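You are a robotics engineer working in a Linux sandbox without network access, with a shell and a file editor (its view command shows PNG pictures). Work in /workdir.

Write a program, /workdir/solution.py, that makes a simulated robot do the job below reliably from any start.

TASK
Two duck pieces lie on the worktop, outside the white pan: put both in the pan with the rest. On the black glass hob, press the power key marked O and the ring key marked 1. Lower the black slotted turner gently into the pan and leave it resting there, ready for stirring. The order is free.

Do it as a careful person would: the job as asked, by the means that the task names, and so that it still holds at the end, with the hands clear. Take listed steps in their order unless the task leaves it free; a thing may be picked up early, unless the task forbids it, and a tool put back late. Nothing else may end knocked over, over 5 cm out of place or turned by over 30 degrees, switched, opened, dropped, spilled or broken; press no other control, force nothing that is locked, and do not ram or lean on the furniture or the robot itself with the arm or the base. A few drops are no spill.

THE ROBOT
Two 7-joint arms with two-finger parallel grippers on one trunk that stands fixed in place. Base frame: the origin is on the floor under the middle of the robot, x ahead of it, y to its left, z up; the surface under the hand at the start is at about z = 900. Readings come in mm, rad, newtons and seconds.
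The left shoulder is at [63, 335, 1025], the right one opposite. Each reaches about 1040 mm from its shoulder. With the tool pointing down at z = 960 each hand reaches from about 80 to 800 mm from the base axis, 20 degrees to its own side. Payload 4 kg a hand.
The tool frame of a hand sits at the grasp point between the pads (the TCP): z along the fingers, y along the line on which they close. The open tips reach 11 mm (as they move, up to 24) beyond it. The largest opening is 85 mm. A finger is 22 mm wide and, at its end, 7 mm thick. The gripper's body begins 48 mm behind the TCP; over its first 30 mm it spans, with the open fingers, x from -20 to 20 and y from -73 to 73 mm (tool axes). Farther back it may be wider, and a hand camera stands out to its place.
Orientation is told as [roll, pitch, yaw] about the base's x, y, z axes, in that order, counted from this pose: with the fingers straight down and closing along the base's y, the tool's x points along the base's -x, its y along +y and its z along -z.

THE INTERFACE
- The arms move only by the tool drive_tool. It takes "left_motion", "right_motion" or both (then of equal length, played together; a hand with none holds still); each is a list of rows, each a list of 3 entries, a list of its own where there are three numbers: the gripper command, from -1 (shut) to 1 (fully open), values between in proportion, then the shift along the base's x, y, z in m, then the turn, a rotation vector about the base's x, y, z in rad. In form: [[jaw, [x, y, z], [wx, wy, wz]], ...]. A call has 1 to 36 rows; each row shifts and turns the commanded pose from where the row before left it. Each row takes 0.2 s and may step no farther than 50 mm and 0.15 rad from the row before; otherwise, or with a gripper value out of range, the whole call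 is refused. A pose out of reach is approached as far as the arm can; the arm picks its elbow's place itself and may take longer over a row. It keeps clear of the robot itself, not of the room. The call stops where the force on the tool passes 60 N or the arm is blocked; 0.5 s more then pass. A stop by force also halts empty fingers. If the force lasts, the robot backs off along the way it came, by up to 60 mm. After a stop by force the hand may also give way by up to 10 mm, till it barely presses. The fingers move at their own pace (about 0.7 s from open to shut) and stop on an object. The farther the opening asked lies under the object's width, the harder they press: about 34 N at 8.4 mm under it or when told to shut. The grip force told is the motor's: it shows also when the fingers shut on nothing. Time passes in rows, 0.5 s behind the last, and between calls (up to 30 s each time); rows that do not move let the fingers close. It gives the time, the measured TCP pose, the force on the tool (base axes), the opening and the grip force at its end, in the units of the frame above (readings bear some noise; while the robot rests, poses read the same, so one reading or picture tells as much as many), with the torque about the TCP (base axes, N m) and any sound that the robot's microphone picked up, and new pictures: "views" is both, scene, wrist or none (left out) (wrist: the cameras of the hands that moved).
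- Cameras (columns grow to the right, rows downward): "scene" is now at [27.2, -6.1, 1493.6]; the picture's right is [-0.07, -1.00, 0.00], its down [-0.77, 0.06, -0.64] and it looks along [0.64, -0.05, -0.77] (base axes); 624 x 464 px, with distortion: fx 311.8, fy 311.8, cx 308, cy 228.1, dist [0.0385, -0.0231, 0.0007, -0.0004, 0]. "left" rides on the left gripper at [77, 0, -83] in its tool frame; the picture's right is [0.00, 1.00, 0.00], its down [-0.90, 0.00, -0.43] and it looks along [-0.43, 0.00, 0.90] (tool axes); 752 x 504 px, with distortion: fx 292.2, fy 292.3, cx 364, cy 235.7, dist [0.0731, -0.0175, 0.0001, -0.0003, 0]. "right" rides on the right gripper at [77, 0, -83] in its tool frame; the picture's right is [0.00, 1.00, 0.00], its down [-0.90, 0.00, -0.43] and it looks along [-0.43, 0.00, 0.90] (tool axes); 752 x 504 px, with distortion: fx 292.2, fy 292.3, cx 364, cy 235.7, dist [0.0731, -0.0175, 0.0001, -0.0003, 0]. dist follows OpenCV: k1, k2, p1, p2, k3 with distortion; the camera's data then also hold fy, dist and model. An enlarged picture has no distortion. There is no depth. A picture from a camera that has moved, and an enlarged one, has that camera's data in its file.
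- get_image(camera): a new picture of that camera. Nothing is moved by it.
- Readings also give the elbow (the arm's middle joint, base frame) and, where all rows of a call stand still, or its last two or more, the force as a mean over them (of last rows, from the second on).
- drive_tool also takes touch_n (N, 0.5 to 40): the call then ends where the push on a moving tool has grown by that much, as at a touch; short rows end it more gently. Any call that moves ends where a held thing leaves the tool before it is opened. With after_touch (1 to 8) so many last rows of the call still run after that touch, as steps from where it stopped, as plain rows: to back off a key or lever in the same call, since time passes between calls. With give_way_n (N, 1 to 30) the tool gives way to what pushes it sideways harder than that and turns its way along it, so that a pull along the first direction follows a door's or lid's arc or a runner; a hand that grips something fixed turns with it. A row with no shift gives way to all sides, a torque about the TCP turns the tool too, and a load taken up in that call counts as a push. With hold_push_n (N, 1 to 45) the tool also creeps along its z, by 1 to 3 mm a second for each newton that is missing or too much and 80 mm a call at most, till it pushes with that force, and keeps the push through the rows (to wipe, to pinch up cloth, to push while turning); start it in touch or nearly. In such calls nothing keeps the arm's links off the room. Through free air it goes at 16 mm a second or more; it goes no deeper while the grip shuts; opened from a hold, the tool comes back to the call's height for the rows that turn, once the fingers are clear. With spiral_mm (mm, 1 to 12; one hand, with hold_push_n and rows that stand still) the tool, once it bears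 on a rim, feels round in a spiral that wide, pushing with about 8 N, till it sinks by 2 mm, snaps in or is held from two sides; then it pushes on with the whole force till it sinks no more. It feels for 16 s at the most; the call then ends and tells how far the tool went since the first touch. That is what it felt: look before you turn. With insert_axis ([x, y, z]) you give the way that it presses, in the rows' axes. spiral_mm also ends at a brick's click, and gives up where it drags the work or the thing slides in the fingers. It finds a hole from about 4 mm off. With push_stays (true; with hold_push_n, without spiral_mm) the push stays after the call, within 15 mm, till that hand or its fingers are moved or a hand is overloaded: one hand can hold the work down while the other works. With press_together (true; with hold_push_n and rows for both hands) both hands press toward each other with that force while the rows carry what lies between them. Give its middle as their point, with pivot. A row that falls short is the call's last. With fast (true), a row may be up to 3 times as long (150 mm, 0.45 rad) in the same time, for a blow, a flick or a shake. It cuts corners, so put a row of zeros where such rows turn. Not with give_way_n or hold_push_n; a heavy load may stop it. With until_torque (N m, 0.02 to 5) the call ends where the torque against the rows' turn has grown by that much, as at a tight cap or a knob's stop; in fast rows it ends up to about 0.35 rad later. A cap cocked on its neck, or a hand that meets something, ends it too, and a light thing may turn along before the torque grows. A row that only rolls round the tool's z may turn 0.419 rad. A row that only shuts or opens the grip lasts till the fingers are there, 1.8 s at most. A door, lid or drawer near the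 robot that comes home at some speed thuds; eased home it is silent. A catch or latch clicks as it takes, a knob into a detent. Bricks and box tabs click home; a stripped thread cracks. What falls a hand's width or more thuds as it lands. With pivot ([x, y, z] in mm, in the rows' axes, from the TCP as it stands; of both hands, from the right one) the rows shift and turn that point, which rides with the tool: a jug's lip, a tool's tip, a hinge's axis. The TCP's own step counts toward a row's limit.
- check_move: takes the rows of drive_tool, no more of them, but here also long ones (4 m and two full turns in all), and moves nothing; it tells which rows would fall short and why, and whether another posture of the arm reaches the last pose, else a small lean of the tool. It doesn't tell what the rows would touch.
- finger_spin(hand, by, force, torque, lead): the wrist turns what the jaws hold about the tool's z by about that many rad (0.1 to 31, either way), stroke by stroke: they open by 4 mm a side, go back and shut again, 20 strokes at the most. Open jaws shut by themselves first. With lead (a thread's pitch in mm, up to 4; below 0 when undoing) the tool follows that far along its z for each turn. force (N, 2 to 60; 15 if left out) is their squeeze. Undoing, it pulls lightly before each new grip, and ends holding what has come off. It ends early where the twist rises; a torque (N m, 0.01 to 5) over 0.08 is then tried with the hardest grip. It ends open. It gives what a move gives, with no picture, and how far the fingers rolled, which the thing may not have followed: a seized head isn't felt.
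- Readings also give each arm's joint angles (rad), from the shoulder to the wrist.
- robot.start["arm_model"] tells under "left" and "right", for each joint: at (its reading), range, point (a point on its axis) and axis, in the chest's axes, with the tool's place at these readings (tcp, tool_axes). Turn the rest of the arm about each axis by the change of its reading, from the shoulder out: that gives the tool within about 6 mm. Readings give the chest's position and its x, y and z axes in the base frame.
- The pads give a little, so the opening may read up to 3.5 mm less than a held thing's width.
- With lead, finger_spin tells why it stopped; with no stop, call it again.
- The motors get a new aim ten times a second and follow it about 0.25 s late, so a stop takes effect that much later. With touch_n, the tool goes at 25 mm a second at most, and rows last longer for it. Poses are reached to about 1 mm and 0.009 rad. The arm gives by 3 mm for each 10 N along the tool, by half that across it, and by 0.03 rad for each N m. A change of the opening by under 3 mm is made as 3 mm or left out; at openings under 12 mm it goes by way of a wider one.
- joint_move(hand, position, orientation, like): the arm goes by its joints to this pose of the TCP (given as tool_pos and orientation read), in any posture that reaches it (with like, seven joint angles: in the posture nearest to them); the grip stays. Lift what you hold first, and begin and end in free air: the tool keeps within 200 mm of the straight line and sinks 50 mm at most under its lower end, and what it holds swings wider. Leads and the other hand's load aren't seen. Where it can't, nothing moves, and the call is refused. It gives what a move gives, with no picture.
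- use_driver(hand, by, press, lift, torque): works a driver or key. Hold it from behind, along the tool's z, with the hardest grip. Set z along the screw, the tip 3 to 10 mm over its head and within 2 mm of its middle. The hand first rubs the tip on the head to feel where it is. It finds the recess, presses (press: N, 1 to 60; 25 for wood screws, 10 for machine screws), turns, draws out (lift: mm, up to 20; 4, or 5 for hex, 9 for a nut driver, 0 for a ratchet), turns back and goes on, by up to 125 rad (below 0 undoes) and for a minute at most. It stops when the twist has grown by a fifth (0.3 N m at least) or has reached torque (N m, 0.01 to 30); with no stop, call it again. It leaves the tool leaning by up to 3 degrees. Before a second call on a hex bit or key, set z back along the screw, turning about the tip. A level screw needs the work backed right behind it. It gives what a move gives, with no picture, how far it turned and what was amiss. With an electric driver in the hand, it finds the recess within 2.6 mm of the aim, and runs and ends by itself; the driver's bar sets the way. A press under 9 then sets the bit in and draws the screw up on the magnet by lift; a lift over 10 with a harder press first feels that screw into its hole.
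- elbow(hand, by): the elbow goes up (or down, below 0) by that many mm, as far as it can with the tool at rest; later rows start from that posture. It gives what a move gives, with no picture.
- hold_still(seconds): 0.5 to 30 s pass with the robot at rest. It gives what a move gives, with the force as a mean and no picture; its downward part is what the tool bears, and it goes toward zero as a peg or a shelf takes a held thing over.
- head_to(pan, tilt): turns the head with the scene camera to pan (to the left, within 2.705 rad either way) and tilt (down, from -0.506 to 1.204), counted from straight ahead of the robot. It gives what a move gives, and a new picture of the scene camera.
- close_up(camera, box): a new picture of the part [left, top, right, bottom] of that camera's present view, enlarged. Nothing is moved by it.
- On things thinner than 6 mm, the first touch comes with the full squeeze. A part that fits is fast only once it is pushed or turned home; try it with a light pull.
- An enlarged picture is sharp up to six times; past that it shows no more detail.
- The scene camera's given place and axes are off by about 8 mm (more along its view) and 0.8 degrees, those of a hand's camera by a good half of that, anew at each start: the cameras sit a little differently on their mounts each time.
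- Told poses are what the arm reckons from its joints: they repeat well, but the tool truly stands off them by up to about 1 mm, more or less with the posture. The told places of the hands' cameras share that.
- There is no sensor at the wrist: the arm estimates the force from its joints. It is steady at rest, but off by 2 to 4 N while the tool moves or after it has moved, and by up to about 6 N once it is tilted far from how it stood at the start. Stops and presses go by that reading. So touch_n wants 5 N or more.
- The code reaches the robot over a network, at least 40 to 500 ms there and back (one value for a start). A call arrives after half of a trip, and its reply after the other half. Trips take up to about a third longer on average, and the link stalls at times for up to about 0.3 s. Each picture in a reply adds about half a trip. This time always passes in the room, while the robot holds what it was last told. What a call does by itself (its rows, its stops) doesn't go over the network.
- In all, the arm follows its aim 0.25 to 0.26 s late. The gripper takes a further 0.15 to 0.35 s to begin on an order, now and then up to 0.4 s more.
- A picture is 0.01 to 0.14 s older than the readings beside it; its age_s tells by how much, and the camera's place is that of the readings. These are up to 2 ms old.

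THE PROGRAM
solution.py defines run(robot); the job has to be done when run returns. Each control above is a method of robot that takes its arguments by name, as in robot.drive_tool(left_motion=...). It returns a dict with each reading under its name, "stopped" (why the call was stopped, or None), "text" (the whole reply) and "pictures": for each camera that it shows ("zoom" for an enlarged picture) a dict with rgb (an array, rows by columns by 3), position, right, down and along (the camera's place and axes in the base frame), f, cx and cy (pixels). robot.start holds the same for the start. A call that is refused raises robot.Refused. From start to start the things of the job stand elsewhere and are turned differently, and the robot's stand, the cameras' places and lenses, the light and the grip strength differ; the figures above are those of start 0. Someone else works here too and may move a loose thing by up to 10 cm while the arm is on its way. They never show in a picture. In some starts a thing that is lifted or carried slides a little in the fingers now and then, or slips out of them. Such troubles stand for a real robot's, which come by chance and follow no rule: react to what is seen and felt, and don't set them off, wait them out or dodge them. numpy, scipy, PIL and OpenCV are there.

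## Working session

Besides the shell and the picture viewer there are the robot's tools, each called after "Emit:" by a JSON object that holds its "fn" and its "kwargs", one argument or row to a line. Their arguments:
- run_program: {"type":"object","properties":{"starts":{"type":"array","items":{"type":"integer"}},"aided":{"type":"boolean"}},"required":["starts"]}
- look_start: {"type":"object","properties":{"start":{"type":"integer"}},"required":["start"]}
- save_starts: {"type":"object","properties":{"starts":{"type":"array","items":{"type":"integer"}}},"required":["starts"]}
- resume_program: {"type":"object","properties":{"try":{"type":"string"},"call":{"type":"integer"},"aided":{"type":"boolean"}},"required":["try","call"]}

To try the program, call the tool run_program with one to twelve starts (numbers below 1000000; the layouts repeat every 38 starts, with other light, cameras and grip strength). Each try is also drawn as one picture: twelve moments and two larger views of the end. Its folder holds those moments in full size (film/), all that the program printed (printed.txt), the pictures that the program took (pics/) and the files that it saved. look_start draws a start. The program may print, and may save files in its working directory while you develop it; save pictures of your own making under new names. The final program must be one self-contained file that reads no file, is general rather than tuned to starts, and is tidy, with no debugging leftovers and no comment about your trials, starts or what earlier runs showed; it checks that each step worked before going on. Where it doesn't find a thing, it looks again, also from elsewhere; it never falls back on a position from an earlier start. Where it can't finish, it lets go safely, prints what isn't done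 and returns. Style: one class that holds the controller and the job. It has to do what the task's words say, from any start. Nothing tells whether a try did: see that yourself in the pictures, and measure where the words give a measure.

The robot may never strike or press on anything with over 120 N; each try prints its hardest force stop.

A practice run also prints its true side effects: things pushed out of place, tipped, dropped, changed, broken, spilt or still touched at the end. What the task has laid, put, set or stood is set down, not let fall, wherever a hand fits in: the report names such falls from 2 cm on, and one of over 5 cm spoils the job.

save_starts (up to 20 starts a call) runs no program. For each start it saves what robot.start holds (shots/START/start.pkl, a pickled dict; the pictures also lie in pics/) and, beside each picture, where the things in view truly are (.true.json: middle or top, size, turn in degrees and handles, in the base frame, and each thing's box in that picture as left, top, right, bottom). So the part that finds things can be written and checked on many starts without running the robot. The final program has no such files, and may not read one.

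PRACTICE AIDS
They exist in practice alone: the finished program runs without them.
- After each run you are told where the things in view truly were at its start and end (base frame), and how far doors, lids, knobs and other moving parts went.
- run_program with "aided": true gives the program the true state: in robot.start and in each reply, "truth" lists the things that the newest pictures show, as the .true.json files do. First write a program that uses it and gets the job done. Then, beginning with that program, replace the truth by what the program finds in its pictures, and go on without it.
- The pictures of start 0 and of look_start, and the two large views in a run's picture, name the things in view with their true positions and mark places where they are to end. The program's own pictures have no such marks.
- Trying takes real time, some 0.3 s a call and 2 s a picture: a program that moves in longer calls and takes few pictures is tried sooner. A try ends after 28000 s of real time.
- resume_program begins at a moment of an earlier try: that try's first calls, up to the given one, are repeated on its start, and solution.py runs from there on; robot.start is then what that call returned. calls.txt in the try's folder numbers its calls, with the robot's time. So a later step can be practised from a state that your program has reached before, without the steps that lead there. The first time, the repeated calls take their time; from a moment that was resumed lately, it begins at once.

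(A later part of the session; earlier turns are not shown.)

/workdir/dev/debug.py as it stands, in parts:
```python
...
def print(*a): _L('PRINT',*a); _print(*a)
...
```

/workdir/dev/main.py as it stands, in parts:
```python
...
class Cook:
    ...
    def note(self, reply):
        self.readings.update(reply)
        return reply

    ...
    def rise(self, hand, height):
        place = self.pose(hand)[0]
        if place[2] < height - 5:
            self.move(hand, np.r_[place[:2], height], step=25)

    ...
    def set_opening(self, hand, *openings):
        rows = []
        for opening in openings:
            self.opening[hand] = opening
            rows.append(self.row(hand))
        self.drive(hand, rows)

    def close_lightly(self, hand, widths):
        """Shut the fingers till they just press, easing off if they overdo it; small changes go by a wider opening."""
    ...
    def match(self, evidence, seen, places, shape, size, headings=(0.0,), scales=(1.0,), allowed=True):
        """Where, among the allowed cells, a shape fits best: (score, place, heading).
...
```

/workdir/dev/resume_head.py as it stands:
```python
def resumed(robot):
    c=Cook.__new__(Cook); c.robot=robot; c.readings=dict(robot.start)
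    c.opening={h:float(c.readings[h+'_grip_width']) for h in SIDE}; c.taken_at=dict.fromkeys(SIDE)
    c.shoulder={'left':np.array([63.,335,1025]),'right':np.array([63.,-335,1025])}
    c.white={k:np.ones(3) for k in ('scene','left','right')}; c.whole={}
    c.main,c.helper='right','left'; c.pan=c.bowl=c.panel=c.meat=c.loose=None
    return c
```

```bash
cd /workdir; for s in 115 119; do echo == $s; awk '{printf "%s:%s:%s ", $1,$2,substr($4,1,5)}' runs/038_start$s/calls.txt; echo; ls runs/038_start$s/pics | grep png | tr '\n' ' '; echo; done; cat dev/resume_head.py; cat dev/debug.py; grep -l "broken" -r runs/*/printed.txt 2>/dev/null | head
```

```text
== 115
1:6.1:joint 2:12.6:joint 3:13.9:head_ 4:14.3:get_i 5:17.4:drive 6:17.6:get_i 7:20.6:joint 8:24.7:drive 9:25.0:get_i 10:28.3:drive 11:30.9:joint 12:31.4:get_i 13:36.3:drive 14:36.6:get_i 15:40.6:drive 16:40.9:get_i 17:42.9:drive 18:48.0:drive 19:49.4:drive 20:51.4:drive 21:53.0:drive 22:54.8:drive 23:56.4:drive 24:58.4:drive 25:60.5:drive 26:65.7:drive 27:65.9:get_i 28:69.0:drive 29:74.0:drive 30:75.3:drive 31:77.1:drive 32:79.2:drive 33:79.4:get_i 34:83.0:drive 35:85.8:joint 36:86.0:get_i 37:90.7:drive 38:90.9:get_i 39:92.9:drive 40:93.2:get_i 41:95.1:drive 42:100.2:drive 43:101.2:drive 44:102.5:drive 45:104.3:drive 46:105.9:drive 47:107.5:drive 48:109.0:drive 49:110.8:drive 50:112.4:drive 51:115.0:drive 52:116.8:drive 53:118.4:drive 54:121.1:drive 55:123.6:drive 56:125.3:drive 57:126.9:drive 58:129.1:drive 59:131.0:drive 60:134.3:drive 61:134.5:get_i 62:138.1:drive 63:143.3:drive 64:144.7:drive 65:146.4:drive 66:149.5:drive 67:149.8:get_i 68:153.2:drive 69:156.6:joint 70:156.9:get_i 71:157.3:get_i 72:163.7:drive 73:163.9:get_i 74:167.2:drive 75:167.4:get_i 76:169.6:drive 77:171.6:drive 78:176.8:drive 79:177.8:drive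 80:179.8:drive 81:180.1:get_i 82:183.3:drive 83:186.2:drive 84:186.5:get_i 85:188.3:drive 86:190.3:drive 87:196.6:drive 88:198.3:drive 89:199.8:drive 90:201.9:drive 91:203.7:drive 92:203.9:get_i 93:208.3:drive 94:208.5:get_i 95:209.7:close 96:211.7:drive 97:213.9:drive 98:217.6:drive 99:219.0:drive 100:220.7:drive 101:222.3:drive 102:224.2:drive 103:224.5:get_i 104:225.7:close 105:227.8:drive 106:230.0:drive 107:233.5:drive 108:234.8:drive 109:236.6:drive 110:238.2:drive 111:239.5:drive 112:239.8:get_i 113:240.9:close 114:243.2:drive 115:246.0:joint 
000_left.png 000_right.png 000_scene.png 005_scene.png 006_scene.png 008_left.png 012_right.png 016_scene.png 018_right.png 021_right.png 037_right.png 045_right.png 049_scene.png 051_right.png 054_right.png 081_right.png 088_right.png 092_scene.png 093_scene.png 095_right.png 098_right.png 105_right.png 109_right.png 118_right.png 121_right.png 122_zoom.png 131_right.png 132_zoom.png 141_right.png 142_zoom.png 
== 119
1:5.9:joint 2:12.1:joint 3:13.5:head_ 4:13.8:get_i 5:17.8:drive 6:18.0:get_i 7:21.8:joint 8:26.6:drive 9:26.9:get_i 10:30.9:drive 11:33.5:joint 12:33.8:get_i 13:36.7:drive 14:36.9:get_i 15:39.6:drive 16:39.8:get_i 17:42.0:drive 18:47.2:drive 19:48.1:drive 20:49.5:drive 21:51.0:drive 22:52.6:drive 23:54.3:drive 24:57.1:drive 25:59.2:drive 26:60.9:drive 27:62.8:drive 28:65.6:drive 29:65.8:get_i 30:69.7:drive 31:74.6:drive 32:75.9:drive 33:77.7:drive 34:79.8:drive 35:80.1:get_i 36:84.3:drive 37:87.0:joint 38:87.2:get_i 39:92.1:drive 40:92.4:get_i 41:97.0:drive 42:97.2:get_i 43:99.2:drive 44:104.2:drive 45:105.1:drive 46:106.5:drive 47:108.3:drive 48:110.0:drive 49:111.7:drive 50:113.3:drive 51:115.0:drive 52:117.0:drive 53:118.6:drive 54:120.2:drive 55:121.9:drive 56:123.8:drive 57:125.3:drive 58:126.8:drive 59:129.2:drive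 60:131.0:drive 61:132.9:drive 62:136.3:drive 63:136.6:get_i 64:140.0:drive 65:145.2:drive 66:146.5:drive 67:148.3:drive 68:150.0:drive 69:150.2:get_i 70:153.6:drive 71:156.6:joint 72:156.8:get_i 73:157.2:get_i 74:163.4:drive 75:163.6:get_i 76:167.0:drive 77:167.2:get_i 78:169.7:drive 79:171.6:drive 80:176.8:drive 81:177.7:drive 82:179.3:drive 83:179.5:get_i 84:182.8:drive 85:185.6:drive 86:185.8:get_i 87:187.8:drive 88:189.5:drive 89:196.4:drive 90:198.1:drive 91:199.7:drive 92:201.8:drive 93:203.6:drive 94:203.8:get_i 95:208.2:drive 96:208.4:get_i 97:209.7:close 98:211.9:drive 99:214.1:drive 100:217.8:drive 101:219.2:drive 102:220.9:drive 103:222.5:drive 104:224.4:drive 105:224.7:get_i 106:225.9:close 107:228.1:drive 108:230.3:drive 109:233.9:drive 110:235.2:drive 111:237.0:drive 112:238.5:drive 113:239.9:drive 114:240.1:get_i 115:241.3:close 116:243.6:drive 117:246.2:joint 
000_left.png 000_right.png 000_scene.png 005_scene.png 006_scene.png 008_left.png 012_right.png 017_scene.png 019_right.png 022_right.png 039_right.png 047_right.png 051_scene.png 053_right.png 056_right.png 083_right.png 091_right.png 095_scene.png 096_scene.png 098_right.png 101_right.png 108_right.png 111_right.png 121_right.png 123_right.png 124_zoom.png 134_right.png 135_zoom.png 144_right.png 145_zoom.png 


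def resumed(robot):
    c=Cook.__new__(Cook); c.robot=robot; c.readings=dict(robot.start)
    c.opening={h:float(c.readings[h+'_grip_width']) for h in SIDE}; c.taken_at=dict.fromkeys(SIDE)
    c.shoulder={'left':np.array([63.,335,1025]),'right':np.array([63.,-335,1025])}
    c.white={k:np.ones(3) for k in ('scene','left','right')}; c.whole={}
    c.main,c.helper='right','left'; c.pan=c.bowl=c.panel=c.meat=c.loose=None
    return c


# ---- debug wrapper (development only)
import pickle as _pk, time as _tm, functools as _ft, traceback as _tb
_log=[]; _shots=[]; _T0=_tm.time()
def _L(*a): _log.append(' '.join(str(x) for x in a))
def _r(v):
    if isinstance(v,dict): return 'shot%s'%v.get('id','')
    if isinstance(v,np.ndarray):
        if v.shape==(3,3):
            h,r,p=Rotation.from_matrix(v@CAMERA_AHEAD).as_euler('ZXY',degrees=True); return 'R(%.0f,%.0f,%.0f)'%(h,-p,r)
        return '['+','.join('%.0f'%x for x in v)+']' if v.ndim==1 and v.size<4 else '~'
    if isinstance(v,(list,tuple)): return '('+' '.join(_r(x) for x in v)+')'
    if isinstance(v,(float,np.floating)): return '%.2f'%v
    return str(v)
def _wrap(name):
    f=getattr(Cook,name)
    def g(self,*a,**k):
        t=_tm.process_time()
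        r=f(self,*a,**k)
        _L('  ',name,_r([x for x in a if isinstance(x,(str,dict))]),'->',_r(r),'cpu%.1f'%(_tm.process_time()-t)); return r
    setattr(Cook,name,g)
for _n in ['find_pan','find_bowl','find_panel','find_turner','find_turner_in_pan','find_ducks','plan_duck_grip','plan_duck_spot','plan_turner_grip','plan_turner_rest','turner_rests_in_pan','turner_shift','map_pan']: _wrap(_n)
_hs=Cook.hob_state
def _hob(d):
    r=_hs(d); _L('   hob',[int(x.sum()) for x in d],[round(float(cv2.matchTemplate(np.pad(d[0],8),i,cv2.TM_CCORR_NORMED).max()),2) for i in d[1:]],r); return r
Cook.hob_state=staticmethod(_hob)
_pic=Cook.picture
def _picture(self,camera,*a):
    s=_pic(self,camera,*a); s['id']=len(_shots)
    _shots.append(dict(s,rgb=cv2.imencode('.jpg',np.clip(s['rgb']*self.white[camera]+.5,0,255).astype(np.uint8),[1,97])[1],white=self.white[camera],camera=camera,truth=self.readings.get('truth'),pan=self.pan,bowl=self.bowl,panel=self.panel,caller=_tb.extract_stack()[-3].name+'/'+_tb.extract_stack()[-2].name))
    return s
Cook.picture=_picture
class _Rob:
    def __init__(s,r): s.r=r; s.start=r.start; s.Refused=r.Refused; s.n=0
    def __getattr__(s,name):
        f=getattr(s.r,name)
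        def g(**k):
            if _tm.time()-_T0>5400: raise RuntimeError('real time guard')
            try: o=f(**k)
            except s.Refused as e: _L('REFUSED',name,str(e)[:300]); raise
            s.n+=1
            if o.get('time',0)>800: raise RuntimeError('sim time guard')
            if name=='joint_move':
                h=k['hand']; _L(s.n,'%.0fs'%o['time'],'rt%.0f'%(_tm.time()-_T0),h[0],'joint_move',o[h+'_tool_pos'],'q',np.round(o[h+'_joint angles'],1).tolist(),o['stopped'] or '')
            if name=='drive_tool':
                h='left' if 'left_motion' in k else 'right'
                who=[x.name for x in _tb.extract_stack()[:-1] if x.name not in ('drive','g')][-2:]
                _L(s.n,'%.0fs'%o['time'],'rt%.0f'%(_tm.time()-_T0),h[0],'/'.join(who),len(k[h+'_motion']),o[h+'_tool_pos'],'F',o[h+'_ft_force'],'w',o[h+'_grip_width'],'g',o[h+'_gripper_force'],'q',np.round(o[h+'_joint angles'],1).tolist(),(o['stopped'] or '')[:150],[l for l in o['text'].split('\n') if 'sound' in l or 'heard' in l] or '')
            for t in o.get('truth',[]):
                if t['name']=='slotted turner' or (t['name']=='duck piece' and t['size'] in ([36,30,29],[31,39,25])):
                    key=t['name']+str(t['size']); v=(t['centre'],t['yaw'],t['tilt'],t['foot_top_z'])
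                    if s.__dict__.get(key)!=v: s.__dict__[key]=v; _L('      TRUE',t['name'][:7],t['size'][0],*v)
            return o
        return g
_print=print
def print(*a): _L('PRINT',*a); _print(*a)
def run(robot):
    try: Cook(_Rob(robot)).run()
    except Exception: _L(_tb.format_exc()); raise
    finally:
        open('log.txt','w').write('\n'.join(_log)+'\n'); _pk.dump(_shots,open('shots.pkl','wb'))
```

View /workdir/runs/038_start115/film.png

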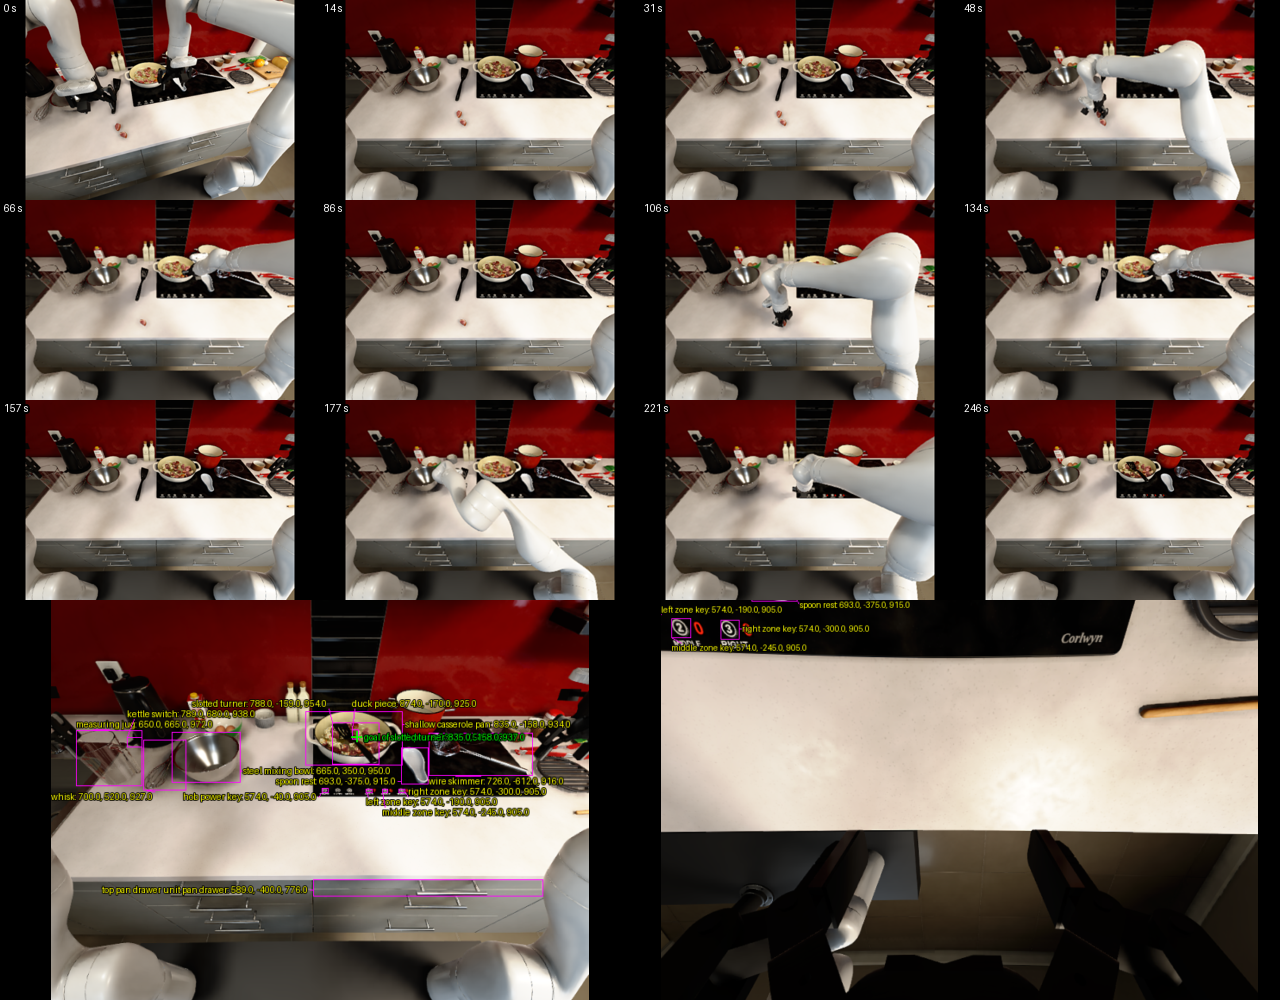

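```bash
cd /workdir && cat > solution.py <<'E'
def run(robot):
    s=robot.start
    print({k:s[k] for k in ('time','right_tool_pos','right_ft_force','right_grip_width','right_gripper_force')}, s.get('stopped'))
E
```

```text
(no output)
```

Emit:
{"fn": "resume_program", "kwargs": {
  "try": "038_start115",
  "call": 59
}}

```text
start 115: the program ran to its end; ended at 131 s after 0 calls; force stops 0; side effects: duck broken; duck is still touched; picture: runs/039_start115/film.png
truly, at the start (base frame, mm): duck piece middle [359.0, 72.0, 914.0], turned -92.0 degrees; shallow casserole pan middle [835.0, -158.0, 934.0], turned -90.0 degrees; duck piece middle [417.0, 100.0, 912.0], turned -91.0 degrees; hob power key middle [574.0, -40.0, 905.0], slid to -0.0 (shut 0.0, open 2.0); left zone key middle [574.0, -190.0, 905.0], slid to -0.0 (shut 0.0, open 2.0); slotted turner middle [691.0, 109.0, 916.0], turned -6.0 degrees; middle zone key middle [574.0, -245.0, 905.0], slid to -0.0 (shut 0.0, open 2.0); plus key middle [574.0, -125.0, 905.0], slid to -0.0 (shut 0.0, open 2.0); right zone key middle [574.0, -300.0, 905.0], slid to -0.0 (shut 0.0, open 2.0); minus key middle [574.0, -85.0, 905.0], slid to -0.0 (shut 0.0, open 2.0); duck piece middle [730.0, -184.0, 921.0], turned -90.0 degrees; duck piece middle [745.0, -238.0, 921.0], turned -90.0 degrees; duck piece middle [734.0, -94.0, 924.0], turned -90.0 degrees; duck piece middle [751.0, -155.0, 919.0], turned -90.0 degrees; duck piece middle [755.0, -201.0, 923.0], turned -90.0 degrees; spoon rest middle [693.0, -375.0, 915.0], turned -89.0 degrees
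truly, at the end (base frame, mm): duck piece middle [356.0, 74.0, 999.0], turned -87.0 degrees; shallow casserole pan middle [835.0, -158.0, 934.0], turned -90.0 degrees; duck piece middle [819.0, -182.0, 924.0], turned 105.0 degrees; hob power key middle [574.0, -40.0, 905.0], slid to -0.0 (shut 0.0, open 2.0); left zone key middle [574.0, -190.0, 905.0], slid to -0.0 (shut 0.0, open 2.0); slotted turner middle [691.0, 109.0, 916.0], turned -6.0 degrees; minus key middle [574.0, -85.0, 905.0], slid to -0.0 (shut 0.0, open 2.0); measuring jug middle [650.0, 665.0, 972.0], turned -102.0 degrees; plus key middle [574.0, -125.0, 905.0], slid to -0.0 (shut 0.0, open 2.0); steel mixing bowl middle [665.0, 350.0, 950.0], turned -90.0 degrees; whisk middle [700.0, 520.0, 927.0], turned 178.0 degrees; middle zone key middle [574.0, -245.0, 905.0], slid to -0.0 (shut 0.0, open 2.0); top drawer unit drawer middle [590.0, 300.0, 777.0], slid to 0.0 (shut 0.0, open 635.0); kettle switch middle [789.0, 680.0, 938.0], turned to 0.0 degrees (shut 0.0, open 14.0); right zone key middle [574.0, -300.0, 905.0], slid to -0.0 (shut 0.0, open 2.0); duck piece middle [771.0, -82.0, 920.0], turned -90.0 degrees
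truly, parts that move: hob power key slides from 0 (shut) to 2 (open) mm: -0 at the start, -0 to -0 on the way, -0 at the end; left zone key slides from 0 (shut) to 2 (open) mm: -0 at the start, -0 to -0 on the way, -0 at the end; middle zone key slides from 0 (shut) to 2 (open) mm: -0 at the start, -0 to -0 on the way, -0 at the end; plus key slides from 0 (shut) to 2 (open) mm: -0 at the start, -0 to -0 on the way, -0 at the end; right zone key slides from 0 (shut) to 2 (open) mm: -0 at the start, -0 to -0 on the way, -0 at the end; minus key slides from 0 (shut) to 2 (open) mm: -0 at the start, -0 to -0 on the way, -0 at the end; kettle switch turns from 0 (shut) to 14 (open) degrees: 0 at the start, 0 to 0 on the way, 0 at the end; top pan drawer unit pan drawer slides from 0 (shut) to 635 (open) mm: 0 at the start, 0 to 0 on the way, 0 at the end
{'time': 131.0, 'right_tool_pos': [359.6, 70.0, 1009.6], 'right_ft_force': [-0.1, -1.0, -2.0], 'right_grip_width': 18.0, 'right_gripper_force': 5.8} None
```

Emit:
{"fn": "resume_program", "kwargs": {
  "try": "038_start119",
  "call": 61
}}

```text
start 119: the program ran to its end; ended at 133 s after 0 calls; force stops 0; side effects: duck broken; duck is still touched; picture: runs/040_start119/film.png
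truly, at the start (base frame, mm): duck piece middle [432.0, -17.0, 914.0], turned -6.0 degrees; shallow casserole pan middle [835.0, -158.0, 934.0], turned -90.0 degrees; duck piece middle [509.0, -271.0, 912.0], turned -95.0 degrees; hob power key middle [574.0, -40.0, 905.0], slid to -0.0 (shut 0.0, open 2.0); left zone key middle [574.0, -190.0, 905.0], slid to -0.0 (shut 0.0, open 2.0); slotted turner middle [703.0, 103.0, 916.0], turned 1.0 degrees; right zone key middle [574.0, -300.0, 905.0], slid to -0.0 (shut 0.0, open 2.0); middle zone key middle [574.0, -245.0, 905.0], slid to -0.0 (shut 0.0, open 2.0); minus key middle [574.0, -85.0, 905.0], slid to -0.0 (shut 0.0, open 2.0); plus key middle [574.0, -125.0, 905.0], slid to -0.0 (shut 0.0, open 2.0); spoon rest middle [693.0, -375.0, 915.0], turned -89.0 degrees
truly, at the end (base frame, mm): duck piece middle [430.0, -19.0, 1001.0], turned -9.0 degrees; shallow casserole pan middle [835.0, -158.0, 934.0], turned -90.0 degrees; duck piece middle [808.0, -184.0, 922.0], turned -165.0 degrees; hob power key middle [574.0, -40.0, 905.0], slid to -0.0 (shut 0.0, open 2.0); left zone key middle [574.0, -190.0, 905.0], slid to -0.0 (shut 0.0, open 2.0); slotted turner middle [703.0, 103.0, 916.0], turned 1.0 degrees; minus key middle [574.0, -85.0, 905.0], slid to -0.0 (shut 0.0, open 2.0); plus key middle [574.0, -125.0, 905.0], slid to -0.0 (shut 0.0, open 2.0); middle zone key middle [574.0, -245.0, 905.0], slid to -0.0 (shut 0.0, open 2.0); measuring jug middle [650.0, 665.0, 972.0], turned -102.0 degrees; right zone key middle [574.0, -300.0, 905.0], slid to -0.0 (shut 0.0, open 2.0); duck piece middle [756.0, -91.0, 920.0], turned -90.0 degrees; duck piece middle [751.0, -155.0, 919.0], turned -90.0 degrees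; duck piece middle [771.0, -82.0, 920.0], turned -90.0 degrees; steel mixing bowl middle [665.0, 350.0, 950.0], turned -90.0 degrees; duck piece middle [795.0, -46.0, 925.0], turned -90.0 degrees
truly, parts that move: hob power key slides from 0 (shut) to 2 (open) mm: -0 at the start, -0 to -0 on the way, -0 at the end; left zone key slides from 0 (shut) to 2 (open) mm: -0 at the start, -0 to -0 on the way, -0 at the end; right zone key slides from 0 (shut) to 2 (open) mm: -0 at the start, -0 to -0 on the way, -0 at the end; middle zone key slides from 0 (shut) to 2 (open) mm: -0 at the start, -0 to -0 on the way, -0 at the end; minus key slides from 0 (shut) to 2 (open) mm: -0 at the start, -0 to -0 on the way, -0 at the end; plus key slides from 0 (shut) to 2 (open) mm: -0 at the start, -0 to -0 on the way, -0 at the end; kettle switch turns from 0 (shut) to 14 (open) degrees: 0 at the start, 0 to 0 on the way, 0 at the end; top pan drawer unit pan drawer slides from 0 (shut) to 635 (open) mm: 0 at the start, 0 to 0 on the way, 0 at the end
{'time': 132.9, 'right_tool_pos': [435.2, -19.2, 1010.5], 'right_ft_force': [0.4, -0.1, -0.6], 'right_grip_width': 18.3, 'right_gripper_force': 6.2} None
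```

Emit:
{"fn": "resume_program", "kwargs": {
  "try": "038_start115",
  "call": 44
}}

```text
start 115: the program ran to its end; ended at 103 s after 0 calls; force stops 0; side effects: none; picture: runs/041_start115/film.png
truly, at the start (base frame, mm): duck piece middle [359.0, 72.0, 914.0], turned -92.0 degrees; shallow casserole pan middle [835.0, -158.0, 934.0], turned -90.0 degrees; duck piece middle [417.0, 100.0, 912.0], turned -91.0 degrees; hob power key middle [574.0, -40.0, 905.0], slid to -0.0 (shut 0.0, open 2.0); left zone key middle [574.0, -190.0, 905.0], slid to -0.0 (shut 0.0, open 2.0); slotted turner middle [691.0, 109.0, 916.0], turned -6.0 degrees; middle zone key middle [574.0, -245.0, 905.0], slid to -0.0 (shut 0.0, open 2.0); plus key middle [574.0, -125.0, 905.0], slid to -0.0 (shut 0.0, open 2.0); right zone key middle [574.0, -300.0, 905.0], slid to -0.0 (shut 0.0, open 2.0); minus key middle [574.0, -85.0, 905.0], slid to -0.0 (shut 0.0, open 2.0); duck piece middle [730.0, -184.0, 921.0], turned -90.0 degrees; duck piece middle [745.0, -238.0, 921.0], turned -90.0 degrees; duck piece middle [734.0, -94.0, 924.0], turned -90.0 degrees; duck piece middle [751.0, -155.0, 919.0], turned -90.0 degrees; duck piece middle [755.0, -201.0, 923.0], turned -90.0 degrees; spoon rest middle [693.0, -375.0, 915.0], turned -89.0 degrees
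truly, at the end (base frame, mm): duck piece middle [359.0, 72.0, 914.0], turned -92.0 degrees; shallow casserole pan middle [835.0, -158.0, 934.0], turned -90.0 degrees; duck piece middle [819.0, -182.0, 924.0], turned 105.0 degrees; hob power key middle [574.0, -40.0, 905.0], slid to -0.0 (shut 0.0, open 2.0); left zone key middle [574.0, -190.0, 905.0], slid to -0.0 (shut 0.0, open 2.0); slotted turner middle [691.0, 109.0, 916.0], turned -6.0 degrees; minus key middle [574.0, -85.0, 905.0], slid to -0.0 (shut 0.0, open 2.0); plus key middle [574.0, -125.0, 905.0], slid to -0.0 (shut 0.0, open 2.0); measuring jug middle [650.0, 665.0, 972.0], turned -102.0 degrees; top drawer unit drawer middle [590.0, 300.0, 777.0], slid to 0.0 (shut 0.0, open 635.0); steel mixing bowl middle [665.0, 350.0, 950.0], turned -90.0 degrees; whisk middle [700.0, 520.0, 927.0], turned 178.0 degrees; middle zone key middle [574.0, -245.0, 905.0], slid to -0.0 (shut 0.0, open 2.0); kettle switch middle [789.0, 680.0, 938.0], turned to 0.0 degrees (shut 0.0, open 14.0); right zone key middle [574.0, -300.0, 905.0], slid to -0.0 (shut 0.0, open 2.0); second drawer unit drawer middle [590.0, 300.0, 633.0], slid to 0.0 (shut 0.0, open 635.0)
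truly, parts that move: hob power key slides from 0 (shut) to 2 (open) mm: -0 at the start, -0 to -0 on the way, -0 at the end; left zone key slides from 0 (shut) to 2 (open) mm: -0 at the start, -0 to -0 on the way, -0 at the end; middle zone key slides from 0 (shut) to 2 (open) mm: -0 at the start, -0 to -0 on the way, -0 at the end; plus key slides from 0 (shut) to 2 (open) mm: -0 at the start, -0 to -0 on the way, -0 at the end; right zone key slides from 0 (shut) to 2 (open) mm: -0 at the start, -0 to -0 on the way, -0 at the end; minus key slides from 0 (shut) to 2 (open) mm: -0 at the start, -0 to -0 on the way, -0 at the end; kettle switch turns from 0 (shut) to 14 (open) degrees: 0 at the start, 0 to 0 on the way, 0 at the end; top pan drawer unit pan drawer slides from 0 (shut) to 635 (open) mm: 0 at the start, 0 to 0 on the way, 0 at the end
{'time': 102.5, 'right_tool_pos': [359.9, 70.3, 924.3], 'right_ft_force': [-0.6, -0.7, -0.6], 'right_grip_width': 27.2, 'right_gripper_force': 0.0} None
```

Emit:
{"fn": "resume_program", "kwargs": {
  "try": "038_start119",
  "call": 46
}}

```text
start 119: the program ran to its end; ended at 107 s after 0 calls; force stops 0; side effects: none; picture: runs/042_start119/film.png
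truly, at the start (base frame, mm): duck piece middle [432.0, -17.0, 914.0], turned -6.0 degrees; shallow casserole pan middle [835.0, -158.0, 934.0], turned -90.0 degrees; duck piece middle [509.0, -271.0, 912.0], turned -95.0 degrees; hob power key middle [574.0, -40.0, 905.0], slid to -0.0 (shut 0.0, open 2.0); left zone key middle [574.0, -190.0, 905.0], slid to -0.0 (shut 0.0, open 2.0); slotted turner middle [703.0, 103.0, 916.0], turned 1.0 degrees; right zone key middle [574.0, -300.0, 905.0], slid to -0.0 (shut 0.0, open 2.0); middle zone key middle [574.0, -245.0, 905.0], slid to -0.0 (shut 0.0, open 2.0); minus key middle [574.0, -85.0, 905.0], slid to -0.0 (shut 0.0, open 2.0); plus key middle [574.0, -125.0, 905.0], slid to -0.0 (shut 0.0, open 2.0); spoon rest middle [693.0, -375.0, 915.0], turned -89.0 degrees
truly, at the end (base frame, mm): duck piece middle [432.0, -17.0, 914.0], turned -6.0 degrees; shallow casserole pan middle [835.0, -158.0, 934.0], turned -90.0 degrees; duck piece middle [808.0, -184.0, 922.0], turned -165.0 degrees; hob power key middle [574.0, -40.0, 905.0], slid to -0.0 (shut 0.0, open 2.0); left zone key middle [574.0, -190.0, 905.0], slid to -0.0 (shut 0.0, open 2.0); slotted turner middle [703.0, 103.0, 916.0], turned 1.0 degrees; minus key middle [574.0, -85.0, 905.0], slid to -0.0 (shut 0.0, open 2.0); plus key middle [574.0, -125.0, 905.0], slid to -0.0 (shut 0.0, open 2.0); middle zone key middle [574.0, -245.0, 905.0], slid to -0.0 (shut 0.0, open 2.0); measuring jug middle [650.0, 665.0, 972.0], turned -102.0 degrees; right zone key middle [574.0, -300.0, 905.0], slid to -0.0 (shut 0.0, open 2.0); duck piece middle [756.0, -91.0, 920.0], turned -90.0 degrees; duck piece middle [751.0, -155.0, 919.0], turned -90.0 degrees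; duck piece middle [771.0, -82.0, 920.0], turned -90.0 degrees; duck piece middle [795.0, -46.0, 925.0], turned -90.0 degrees; steel mixing bowl middle [665.0, 350.0, 950.0], turned -90.0 degrees
truly, parts that move: hob power key slides from 0 (shut) to 2 (open) mm: -0 at the start, -0 to -0 on the way, -0 at the end; left zone key slides from 0 (shut) to 2 (open) mm: -0 at the start, -0 to -0 on the way, -0 at the end; right zone key slides from 0 (shut) to 2 (open) mm: -0 at the start, -0 to -0 on the way, -0 at the end; middle zone key slides from 0 (shut) to 2 (open) mm: -0 at the start, -0 to -0 on the way, -0 at the end; minus key slides from 0 (shut) to 2 (open) mm: -0 at the start, -0 to -0 on the way, -0 at the end; plus key slides from 0 (shut) to 2 (open) mm: -0 at the start, -0 to -0 on the way, -0 at the end; kettle switch turns from 0 (shut) to 14 (open) degrees: 0 at the start, 0 to 0 on the way, 0 at the end; top pan drawer unit pan drawer slides from 0 (shut) to 635 (open) mm: 0 at the start, 0 to 0 on the way, 0 at the end
{'time': 106.5, 'right_tool_pos': [435.6, -19.0, 924.5], 'right_ft_force': [0.1, -0.9, 1.1], 'right_grip_width': 27.3, 'right_gripper_force': 0.0} None
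```

```bash
cd /workdir && cat > dev/exp.py <<'E'


def run(robot):
    c=resumed(robot); h='right'
    drive=c.drive
    def logged(hand,rows,**k):
        t=c.readings['time']
        r=drive(hand,rows,**k)
        print('%.1f w%.1f g%.1f dt%.1f'%(c.opening[hand],c.readings[hand+'_grip_width'],c.readings[hand+'_gripper_force'],c.readings['time']-t),c.readings[hand+'_ft_force'][2],r or '',end=' | ')
        return r
    c.drive=logged
    c.close_lightly(h,(14,27.2))
    print(c.readings['text'][:900])
E
cat dev/main.py dev/resume_head.py dev/exp.py > solution.py
python3 - <<'E'
import glob,re
# force spikes in the earlier repeated-pick experiment
n=0
for f in sorted(glob.glob('/workdir/runs/036_start*/trials.txt')):
    for l in open(f):
        p=l.replace('np.float64','').split('|')
        if len(p)<3: continue
        st=eval(p[1])
        if max(s[3] for s in st)>11: print(f[-18:-11],p[0][:16],st)
E
```

```text
start68 15 0 3.9 128 151 [(925, 31.1, 30.8, 20.8), (925, 31.8, 32.8, 0.7), (925, 30.4, 32.4, 3.9)]
start86 6 0 2.5 97 0 ok  [(925, 27.9, 28.0, 18.9), (925, 28.6, 29.7, 1.2), (925, 27.9, 29.1, 2.5)]
start86 23 2 7.5 61 0 ok [(924, 26.7, 30.5, 11.4), (924, 27.4, 30.5, 10.3), (924, 28.1, 30.8, 7.5)]
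start90 15 0 2.3 103 0 o [(924, 26.8, 27.3, 17.6), (925, 27.5, 27.9, 1.7), (925, 26.8, 27.9, 2.3)]
start92 3 0 3.5 118 151  [(925, 31.2, 31.2, 19.7), (925, 31.9, 32.4, 1.9), (925, 31.2, 32.0, 3.5)]
start92 7 1 5.2 121 151  [(924, 31.8, 31.2, 21.1), (924, 32.5, 33.2, 1.6), (924, 31.8, 32.4, 5.2)]
start92 8 2 8.7 119 151  [(925, 29.1, 31.2, 14.1), (925, 29.8, 31.6, 3.7), (925, 29.1, 31.6, 8.7)]
```

Emit:
{"fn": "resume_program", "kwargs": {
  "try": "038_start115",
  "call": 44
}}

```text
start 115: the program ran to its end; ended at 116 s after 8 calls; force stops 0; side effects: duck is still touched; picture: runs/043_start115/film.png
truly, at the start (base frame, mm): duck piece middle [359.0, 72.0, 914.0], turned -92.0 degrees; shallow casserole pan middle [835.0, -158.0, 934.0], turned -90.0 degrees; duck piece middle [417.0, 100.0, 912.0], turned -91.0 degrees; hob power key middle [574.0, -40.0, 905.0], slid to -0.0 (shut 0.0, open 2.0); left zone key middle [574.0, -190.0, 905.0], slid to -0.0 (shut 0.0, open 2.0); slotted turner middle [691.0, 109.0, 916.0], turned -6.0 degrees; middle zone key middle [574.0, -245.0, 905.0], slid to -0.0 (shut 0.0, open 2.0); plus key middle [574.0, -125.0, 905.0], slid to -0.0 (shut 0.0, open 2.0); right zone key middle [574.0, -300.0, 905.0], slid to -0.0 (shut 0.0, open 2.0); minus key middle [574.0, -85.0, 905.0], slid to -0.0 (shut 0.0, open 2.0); duck piece middle [730.0, -184.0, 921.0], turned -90.0 degrees; duck piece middle [745.0, -238.0, 921.0], turned -90.0 degrees; duck piece middle [734.0, -94.0, 924.0], turned -90.0 degrees; duck piece middle [751.0, -155.0, 919.0], turned -90.0 degrees; duck piece middle [755.0, -201.0, 923.0], turned -90.0 degrees; spoon rest middle [693.0, -375.0, 915.0], turned -89.0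 degrees
truly, at the end (base frame, mm): duck piece middle [356.0, 73.0, 914.0], turned -87.0 degrees; shallow casserole pan middle [835.0, -158.0, 934.0], turned -90.0 degrees; hob power key middle [574.0, -40.0, 905.0], slid to -0.0 (shut 0.0, open 2.0); left zone key middle [574.0, -190.0, 905.0], slid to -0.0 (shut 0.0, open 2.0); minus key middle [574.0, -85.0, 905.0], slid to -0.0 (shut 0.0, open 2.0); plus key middle [574.0, -125.0, 905.0], slid to -0.0 (shut 0.0, open 2.0); measuring jug middle [650.0, 665.0, 972.0], turned -102.0 degrees; top drawer unit drawer middle [590.0, 300.0, 777.0], slid to 0.0 (shut 0.0, open 635.0); steel mixing bowl middle [665.0, 350.0, 950.0], turned -90.0 degrees; whisk middle [700.0, 520.0, 927.0], turned 178.0 degrees; middle zone key middle [574.0, -245.0, 905.0], slid to -0.0 (shut 0.0, open 2.0); kettle switch middle [789.0, 680.0, 938.0], turned to 0.0 degrees (shut 0.0, open 14.0); right zone key middle [574.0, -300.0, 905.0], slid to -0.0 (shut 0.0, open 2.0); second drawer unit drawer middle [590.0, 300.0, 633.0], slid to 0.0 (shut 0.0, open 635.0)
truly, parts that move: hob power key slides from 0 (shut) to 2 (open) mm: -0 at the start, -0 to -0 on the way, -0 at the end; left zone key slides from 0 (shut) to 2 (open) mm: -0 at the start, -0 to -0 on the way, -0 at the end; middle zone key slides from 0 (shut) to 2 (open) mm: -0 at the start, -0 to -0 on the way, -0 at the end; plus key slides from 0 (shut) to 2 (open) mm: -0 at the start, -0 to -0 on the way, -0 at the end; right zone key slides from 0 (shut) to 2 (open) mm: -0 at the start, -0 to -0 on the way, -0 at the end; minus key slides from 0 (shut) to 2 (open) mm: -0 at the start, -0 to -0 on the way, -0 at the end; top drawer unit drawer slides from 0 (shut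) to 635 (open) mm: 0 at the start, 0 to 0 on the way, 0 at the end; kettle switch turns from 0 (shut) to 14 (open) degrees: 0 at the start, 0 to 0 on the way, 0 at the end
27.2 w27.2 g0.1 dt1.0 -0.6  | 25.8 w25.6 g0.1 dt1.6 -0.4  | 24.4 w24.8 g0.0 dt1.7 -0.9  | 23.0 w22.8 g0.4 dt1.7 -0.7  | 21.6 w22.0 g0.0 dt1.6 -0.9  | 20.2 w20.8 g1.3 dt1.7 -0.9  | 19.5 w20.4 g1.9 dt2.1 -1.0  | 18.8 w20.4 g4.6 dt1.9 -1.0  | time: 115.8
left_tool_pos: [449.9, 560.2, 1160.3]
left_orientation: [0.003, 0.002, -3.14]
left_ft_force: [0.9, -3.3, -0.5]
left_mean force: [0.8, -3.28, -0.63]
left_torque: [0.6, 0.08, 0.05]
left_grip_width: 85.2
left_gripper_force: 0.0
left_joint angles: [-0.148, 0.374, 0.654, 1.087, -0.23, 1.751, 0.726]
left_elbow: [213.9, 360.0, 1415.0]
right_tool_pos: [359.6, 70.4, 924.7]
right_orientation: [-0.004, 0.0, -2.121]
right_ft_force: [-1.3, -0.3, -1.0]
right_mean force: [-1.22, -0.41, -0.99]
right_torque: [-0.1, 0.0, 0.14]
right_grip_width: 20.4
right_gripper_force: 4.6
right_joint angles: [0.916, 0.559, -0.014, 1.501, 0.005, 1.082, 0.091]
right_elbow: [200.0, -157.0, 1382.2]
right joints allow a turn about the tool's z of: [4.014, -3.84]
chest position: [-0.1, -0.1, 1024.7]
chest axes: [[1.0, 0.0, 0.0], [0.0, 1.0, 0.0], [0.0, 0.0, 1.0]]
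head pan, tilt: [-0.002, 0.85]
```

```bash
cd /workdir && cat > dev/exp.py <<'E'


def run(robot):
    import time
    t0=time.time()
    c=resumed(robot); h='right'; out=open('trials.txt','w')
    rng=np.random.default_rng(1)
    def rec(tag,prev,goal,t):
        print(tag,'%.2f %.2f %.1f %.1f %.2f'%(prev,goal,c.readings[h+'_grip_width'],c.readings[h+'_gripper_force'],c.readings['time']-t),end=' ',file=out)
        c.note(robot.hold_still(seconds=0.5))
        print(c.readings[h+'_grip_width'],c.readings[h+'_gripper_force'],file=out,flush=True)
    def step(p,goal,tag):
        prev=c.opening[h]; t=c.readings['time']
        if p=='A': c.set_opening(h,max(prev,goal)+3.1,goal)
        if p=='B': c.set_opening(h,max(prev,goal)+3.1); t=c.readings['time']; c.set_opening(h,goal)
        if p=='C': c.set_opening(h,max(prev,goal)+6,goal)
        if p=='D': c.set_opening(h,max(prev,goal)+6); t=c.readings['time']; c.set_opening(h,goal)
        rec(tag+p,prev,goal,t)
    for k in range(240):
        if time.time()-t0>1100: break
        step('ABCD'[k%4],rng.uniform(18.3,20.8),'c')
    c.set_opening(h,45); c.rise(h,1000); c.set_opening(h,20)
    for k in range(80):
        if time.time()-t0>1500: break
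        step('ABCD'[k%4],rng.uniform(18.3,20.8),'f')
E
cat dev/main.py dev/resume_head.py dev/exp.py > solution.py
```

```text
(no output)
```

Emit:
{"fn": "resume_program", "kwargs": {
  "try": "038_start115",
  "call": 44
}}

```text
start 115: the program ran to its end; ended at 1242 s after 803 calls; force stops 0; side effects: none; picture: runs/044_start115/film.png
truly, at the start (base frame, mm): duck piece middle [359.0, 72.0, 914.0], turned -92.0 degrees; shallow casserole pan middle [835.0, -158.0, 934.0], turned -90.0 degrees; duck piece middle [417.0, 100.0, 912.0], turned -91.0 degrees; hob power key middle [574.0, -40.0, 905.0], slid to -0.0 (shut 0.0, open 2.0); left zone key middle [574.0, -190.0, 905.0], slid to -0.0 (shut 0.0, open 2.0); slotted turner middle [691.0, 109.0, 916.0], turned -6.0 degrees; middle zone key middle [574.0, -245.0, 905.0], slid to -0.0 (shut 0.0, open 2.0); plus key middle [574.0, -125.0, 905.0], slid to -0.0 (shut 0.0, open 2.0); right zone key middle [574.0, -300.0, 905.0], slid to -0.0 (shut 0.0, open 2.0); minus key middle [574.0, -85.0, 905.0], slid to -0.0 (shut 0.0, open 2.0); duck piece middle [730.0, -184.0, 921.0], turned -90.0 degrees; duck piece middle [745.0, -238.0, 921.0], turned -90.0 degrees; duck piece middle [734.0, -94.0, 924.0], turned -90.0 degrees; duck piece middle [751.0, -155.0, 919.0], turned -90.0 degrees; duck piece middle [755.0, -201.0, 923.0], turned -90.0 degrees; spoon rest middle [693.0, -375.0, 915.0], turned -89.0 degrees
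truly, at the end (base frame, mm): duck piece middle [356.0, 73.0, 914.0], turned -87.0 degrees; shallow casserole pan middle [835.0, -158.0, 934.0], turned -90.0 degrees; hob power key middle [574.0, -40.0, 905.0], slid to -0.0 (shut 0.0, open 2.0); left zone key middle [574.0, -190.0, 905.0], slid to -0.0 (shut 0.0, open 2.0); slotted turner middle [691.0, 109.0, 916.0], turned -6.0 degrees; minus key middle [574.0, -85.0, 905.0], slid to -0.0 (shut 0.0, open 2.0); measuring jug middle [650.0, 665.0, 972.0], turned -102.0 degrees; plus key middle [574.0, -125.0, 905.0], slid to -0.0 (shut 0.0, open 2.0); steel mixing bowl middle [665.0, 350.0, 950.0], turned -90.0 degrees; whisk middle [700.0, 520.0, 927.0], turned 178.0 degrees; middle zone key middle [574.0, -245.0, 905.0], slid to -0.0 (shut 0.0, open 2.0); top drawer unit drawer middle [590.0, 300.0, 777.0], slid to 0.0 (shut 0.0, open 635.0); kettle switch middle [789.0, 680.0, 938.0], turned to 0.0 degrees (shut 0.0, open 14.0); right zone key middle [574.0, -300.0, 905.0], slid to -0.0 (shut 0.0, open 2.0)
truly, parts that move: hob power key slides from 0 (shut) to 2 (open) mm: -0 at the start, -0 to -0 on the way, -0 at the end; left zone key slides from 0 (shut) to 2 (open) mm: -0 at the start, -0 to -0 on the way, -0 at the end; middle zone key slides from 0 (shut) to 2 (open) mm: -0 at the start, -0 to -0 on the way, -0 at the end; plus key slides from 0 (shut) to 2 (open) mm: -0 at the start, -0 to -0 on the way, -0 at the end; right zone key slides from 0 (shut) to 2 (open) mm: -0 at the start, -0 to -0 on the way, -0 at the end; minus key slides from 0 (shut) to 2 (open) mm: -0 at the start, -0 to -0 on the way, -0 at the end; top drawer unit drawer slides from 0 (shut) to 635 (open) mm: 0 at the start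, 0 to 0 on the way, 0 at the end; kettle switch turns from 0 (shut) to 14 (open) degrees: 0 at the start, 0 to 0 on the way, 0 at the end
```

```bash
cd /workdir && python3 - <<'E'
import numpy as np,collections
D=collections.defaultdict(list)
for l in open('runs/044_start115/trials.txt'):
    a=l.split(); D[a[0]].append([float(x) for x in a[1:]])
for k in sorted(D):
    d=np.array(D[k]); prev,goal,w,g,dt,w2,g2=d.T
    if k[0]=='c':
        fit=np.polyfit(goal,g2,1); r=g2-np.polyval(fit,goal)
        print(k,len(d),'fit',fit.round(2),'res sd %.2f'%r.std(),'max %.1f'%max(g.max(),g2.max()),'dt',np.percentile(dt,[0,50,90,100]).round(1),'late',int((np.abs(g-g2)>1.5).sum()))
        for x,rr in zip(d,r):
            if abs(rr)>2.5 or abs(x[3]-x[6])>1.5: print('    ',x)
    else:
        print(k,len(d),'w-goal',np.percentile(w-goal,[0,10,50,90,100]).round(1),np.percentile(w2-goal,[0,10,50,90,100]).round(1),'dt',np.percentile(dt,[0,50,100]).round(1))
d=np.array(D['cA']+D['cB']+D['cC']+D['cD']); 
for lo in np.arange(18.25,20.8,.25):
    m=(d[:,1]>=lo)&(d[:,1]<lo+.25); print(lo,m.sum(),'w %.1f'%d[m,5].mean(),'g',np.percentile(d[m,6],[0,50,100]).round(1))
E
```

```text
cA 60 fit [-0.96 19.46] res sd 0.63 max 3.3 dt [1.4 1.7 2.  2.1] late 0
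cB 60 fit [-0.64 13.13] res sd 0.41 max 2.3 dt [1.1 1.4 1.5 2.3] late 0
cC 60 fit [-0.79 15.99] res sd 0.53 max 2.4 dt [1.5 1.9 2.  2.7] late 0
cD 60 fit [-0.76 15.33] res sd 0.42 max 2.3 dt [1.2 1.4 1.4 1.7] late 0
fA 20 w-goal [-0.8 -0.2  0.1  0.4  0.6] [-0.8 -0.2  0.1  0.4  0.6] dt [1.6 1.8 2.1]
fB 20 w-goal [-0.5 -0.4  0.2  0.5  0.7] [-0.5 -0.4  0.2  0.5  0.7] dt [1.2 1.4 1.6]
fC 20 w-goal [-0.6 -0.5  0.1  0.5  0.7] [-0.6 -0.5  0.1  0.5  0.7] dt [1.7 1.8 2.5]
fD 20 w-goal [-0.5 -0.5  0.2  0.5  0.5] [-0.5 -0.5  0.2  0.5  0.5] dt [1.1 1.4 1.6]
18.25 16 w 19.2 g [1.1 2.  3.1]
18.5 20 w 19.3 g [0.6 1.8 2.3]
18.75 28 w 19.5 g [0.  0.8 2.3]
19.0 23 w 19.5 g [0.  0.3 2. ]
19.25 25 w 19.6 g [0.  0.3 1.6]
19.5 25 w 19.7 g [0.  0.1 3. ]
19.75 24 w 19.9 g [0.  0.1 0.3]
20.0 25 w 20.3 g [0.  0.  0.2]
20.25 29 w 20.4 g [0.  0.  0.3]
20.5 21 w 20.7 g [0.  0.1 0.3]
20.75 4 w 21.0 g [0.  0.  0.1]
```

```bash
cd /workdir && cat > dev/t39.py <<'E'
import glob,re,numpy as np
seqs=[]
for f in sorted(glob.glob('runs/*/log.txt')):
    cur=[]
    for l in open(f):
        m=re.match(r'(\d+) (\d+)s rt\d+ (\w) (\S+) (\d+) \[(.*?)\] F \[(.*?)\] w (\S+) g (\S+)',l)
        if not m: continue
        if 'close_lightly' in m[4]:
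            cur.append((float(m[6].split(',')[2]),float(m[7].split(',')[2]),float(m[8]),float(m[9]),int(m[2])))
        elif cur: seqs.append((f[5:-8],cur)); cur=[]
print(len(seqs),'closings',sum(len(s) for _,s in seqs),'steps')
n=0
for f,s in seqs:
    if max(x[3] for x in s)>13:
        n+=1; print(f,'z%.1f'%s[0][0],' '.join('%.1f/%.1f(%.0f)'%(x[2],x[3],x[1]) for x in s[-7:]))
print(n,'with spikes; z of all',np.percentile([s[0][0] for _,s in seqs],[0,10,50,90,100]))
print(sorted(set(f[:3] for f,_ in seqs)))
E
python3 dev/t39.py
```

```text
117 closings 931 steps
016_start66 z924.2 40.4/0.1(2) 38.0/0.0(2) 36.4/0.1(2) 34.8/0.0(2) 34.0/0.0(2) 30.8/33.3(2)
025_start80 z924.7 37.2/0.1(2) 36.4/0.0(2) 34.4/0.0(2) 33.2/0.1(2) 31.2/0.0(2) 30.4/0.1(2) 28.0/27.9(2)
025_start83 z924.1 39.2/0.1(1) 38.5/0.0(1) 36.3/0.0(1) 34.8/0.0(1) 33.7/0.1(1) 31.9/0.1(1) 30.4/18.0(2)
026_start80 z923.9 24.8/0.1(1) 22.8/0.0(1) 20.8/0.1(2) 20.4/13.4(2) 20.8/0.8(2) 20.4/3.9(2) 20.0/9.2(2)
4 with spikes; z of all [923.5  923.8  924.3  925.14 928.7 ]
['016', '017', '018', '025', '026', '035']
```

```bash
cd /workdir && cat > solution.py <<'E'
def run(robot):
    s=robot.start
    print({k:s[k] for k in ('time','right_tool_pos','right_ft_force','right_grip_width','right_gripper_force')}, s.get('stopped'), s['text'][900:1400])
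E
```

```text
(no output)
```

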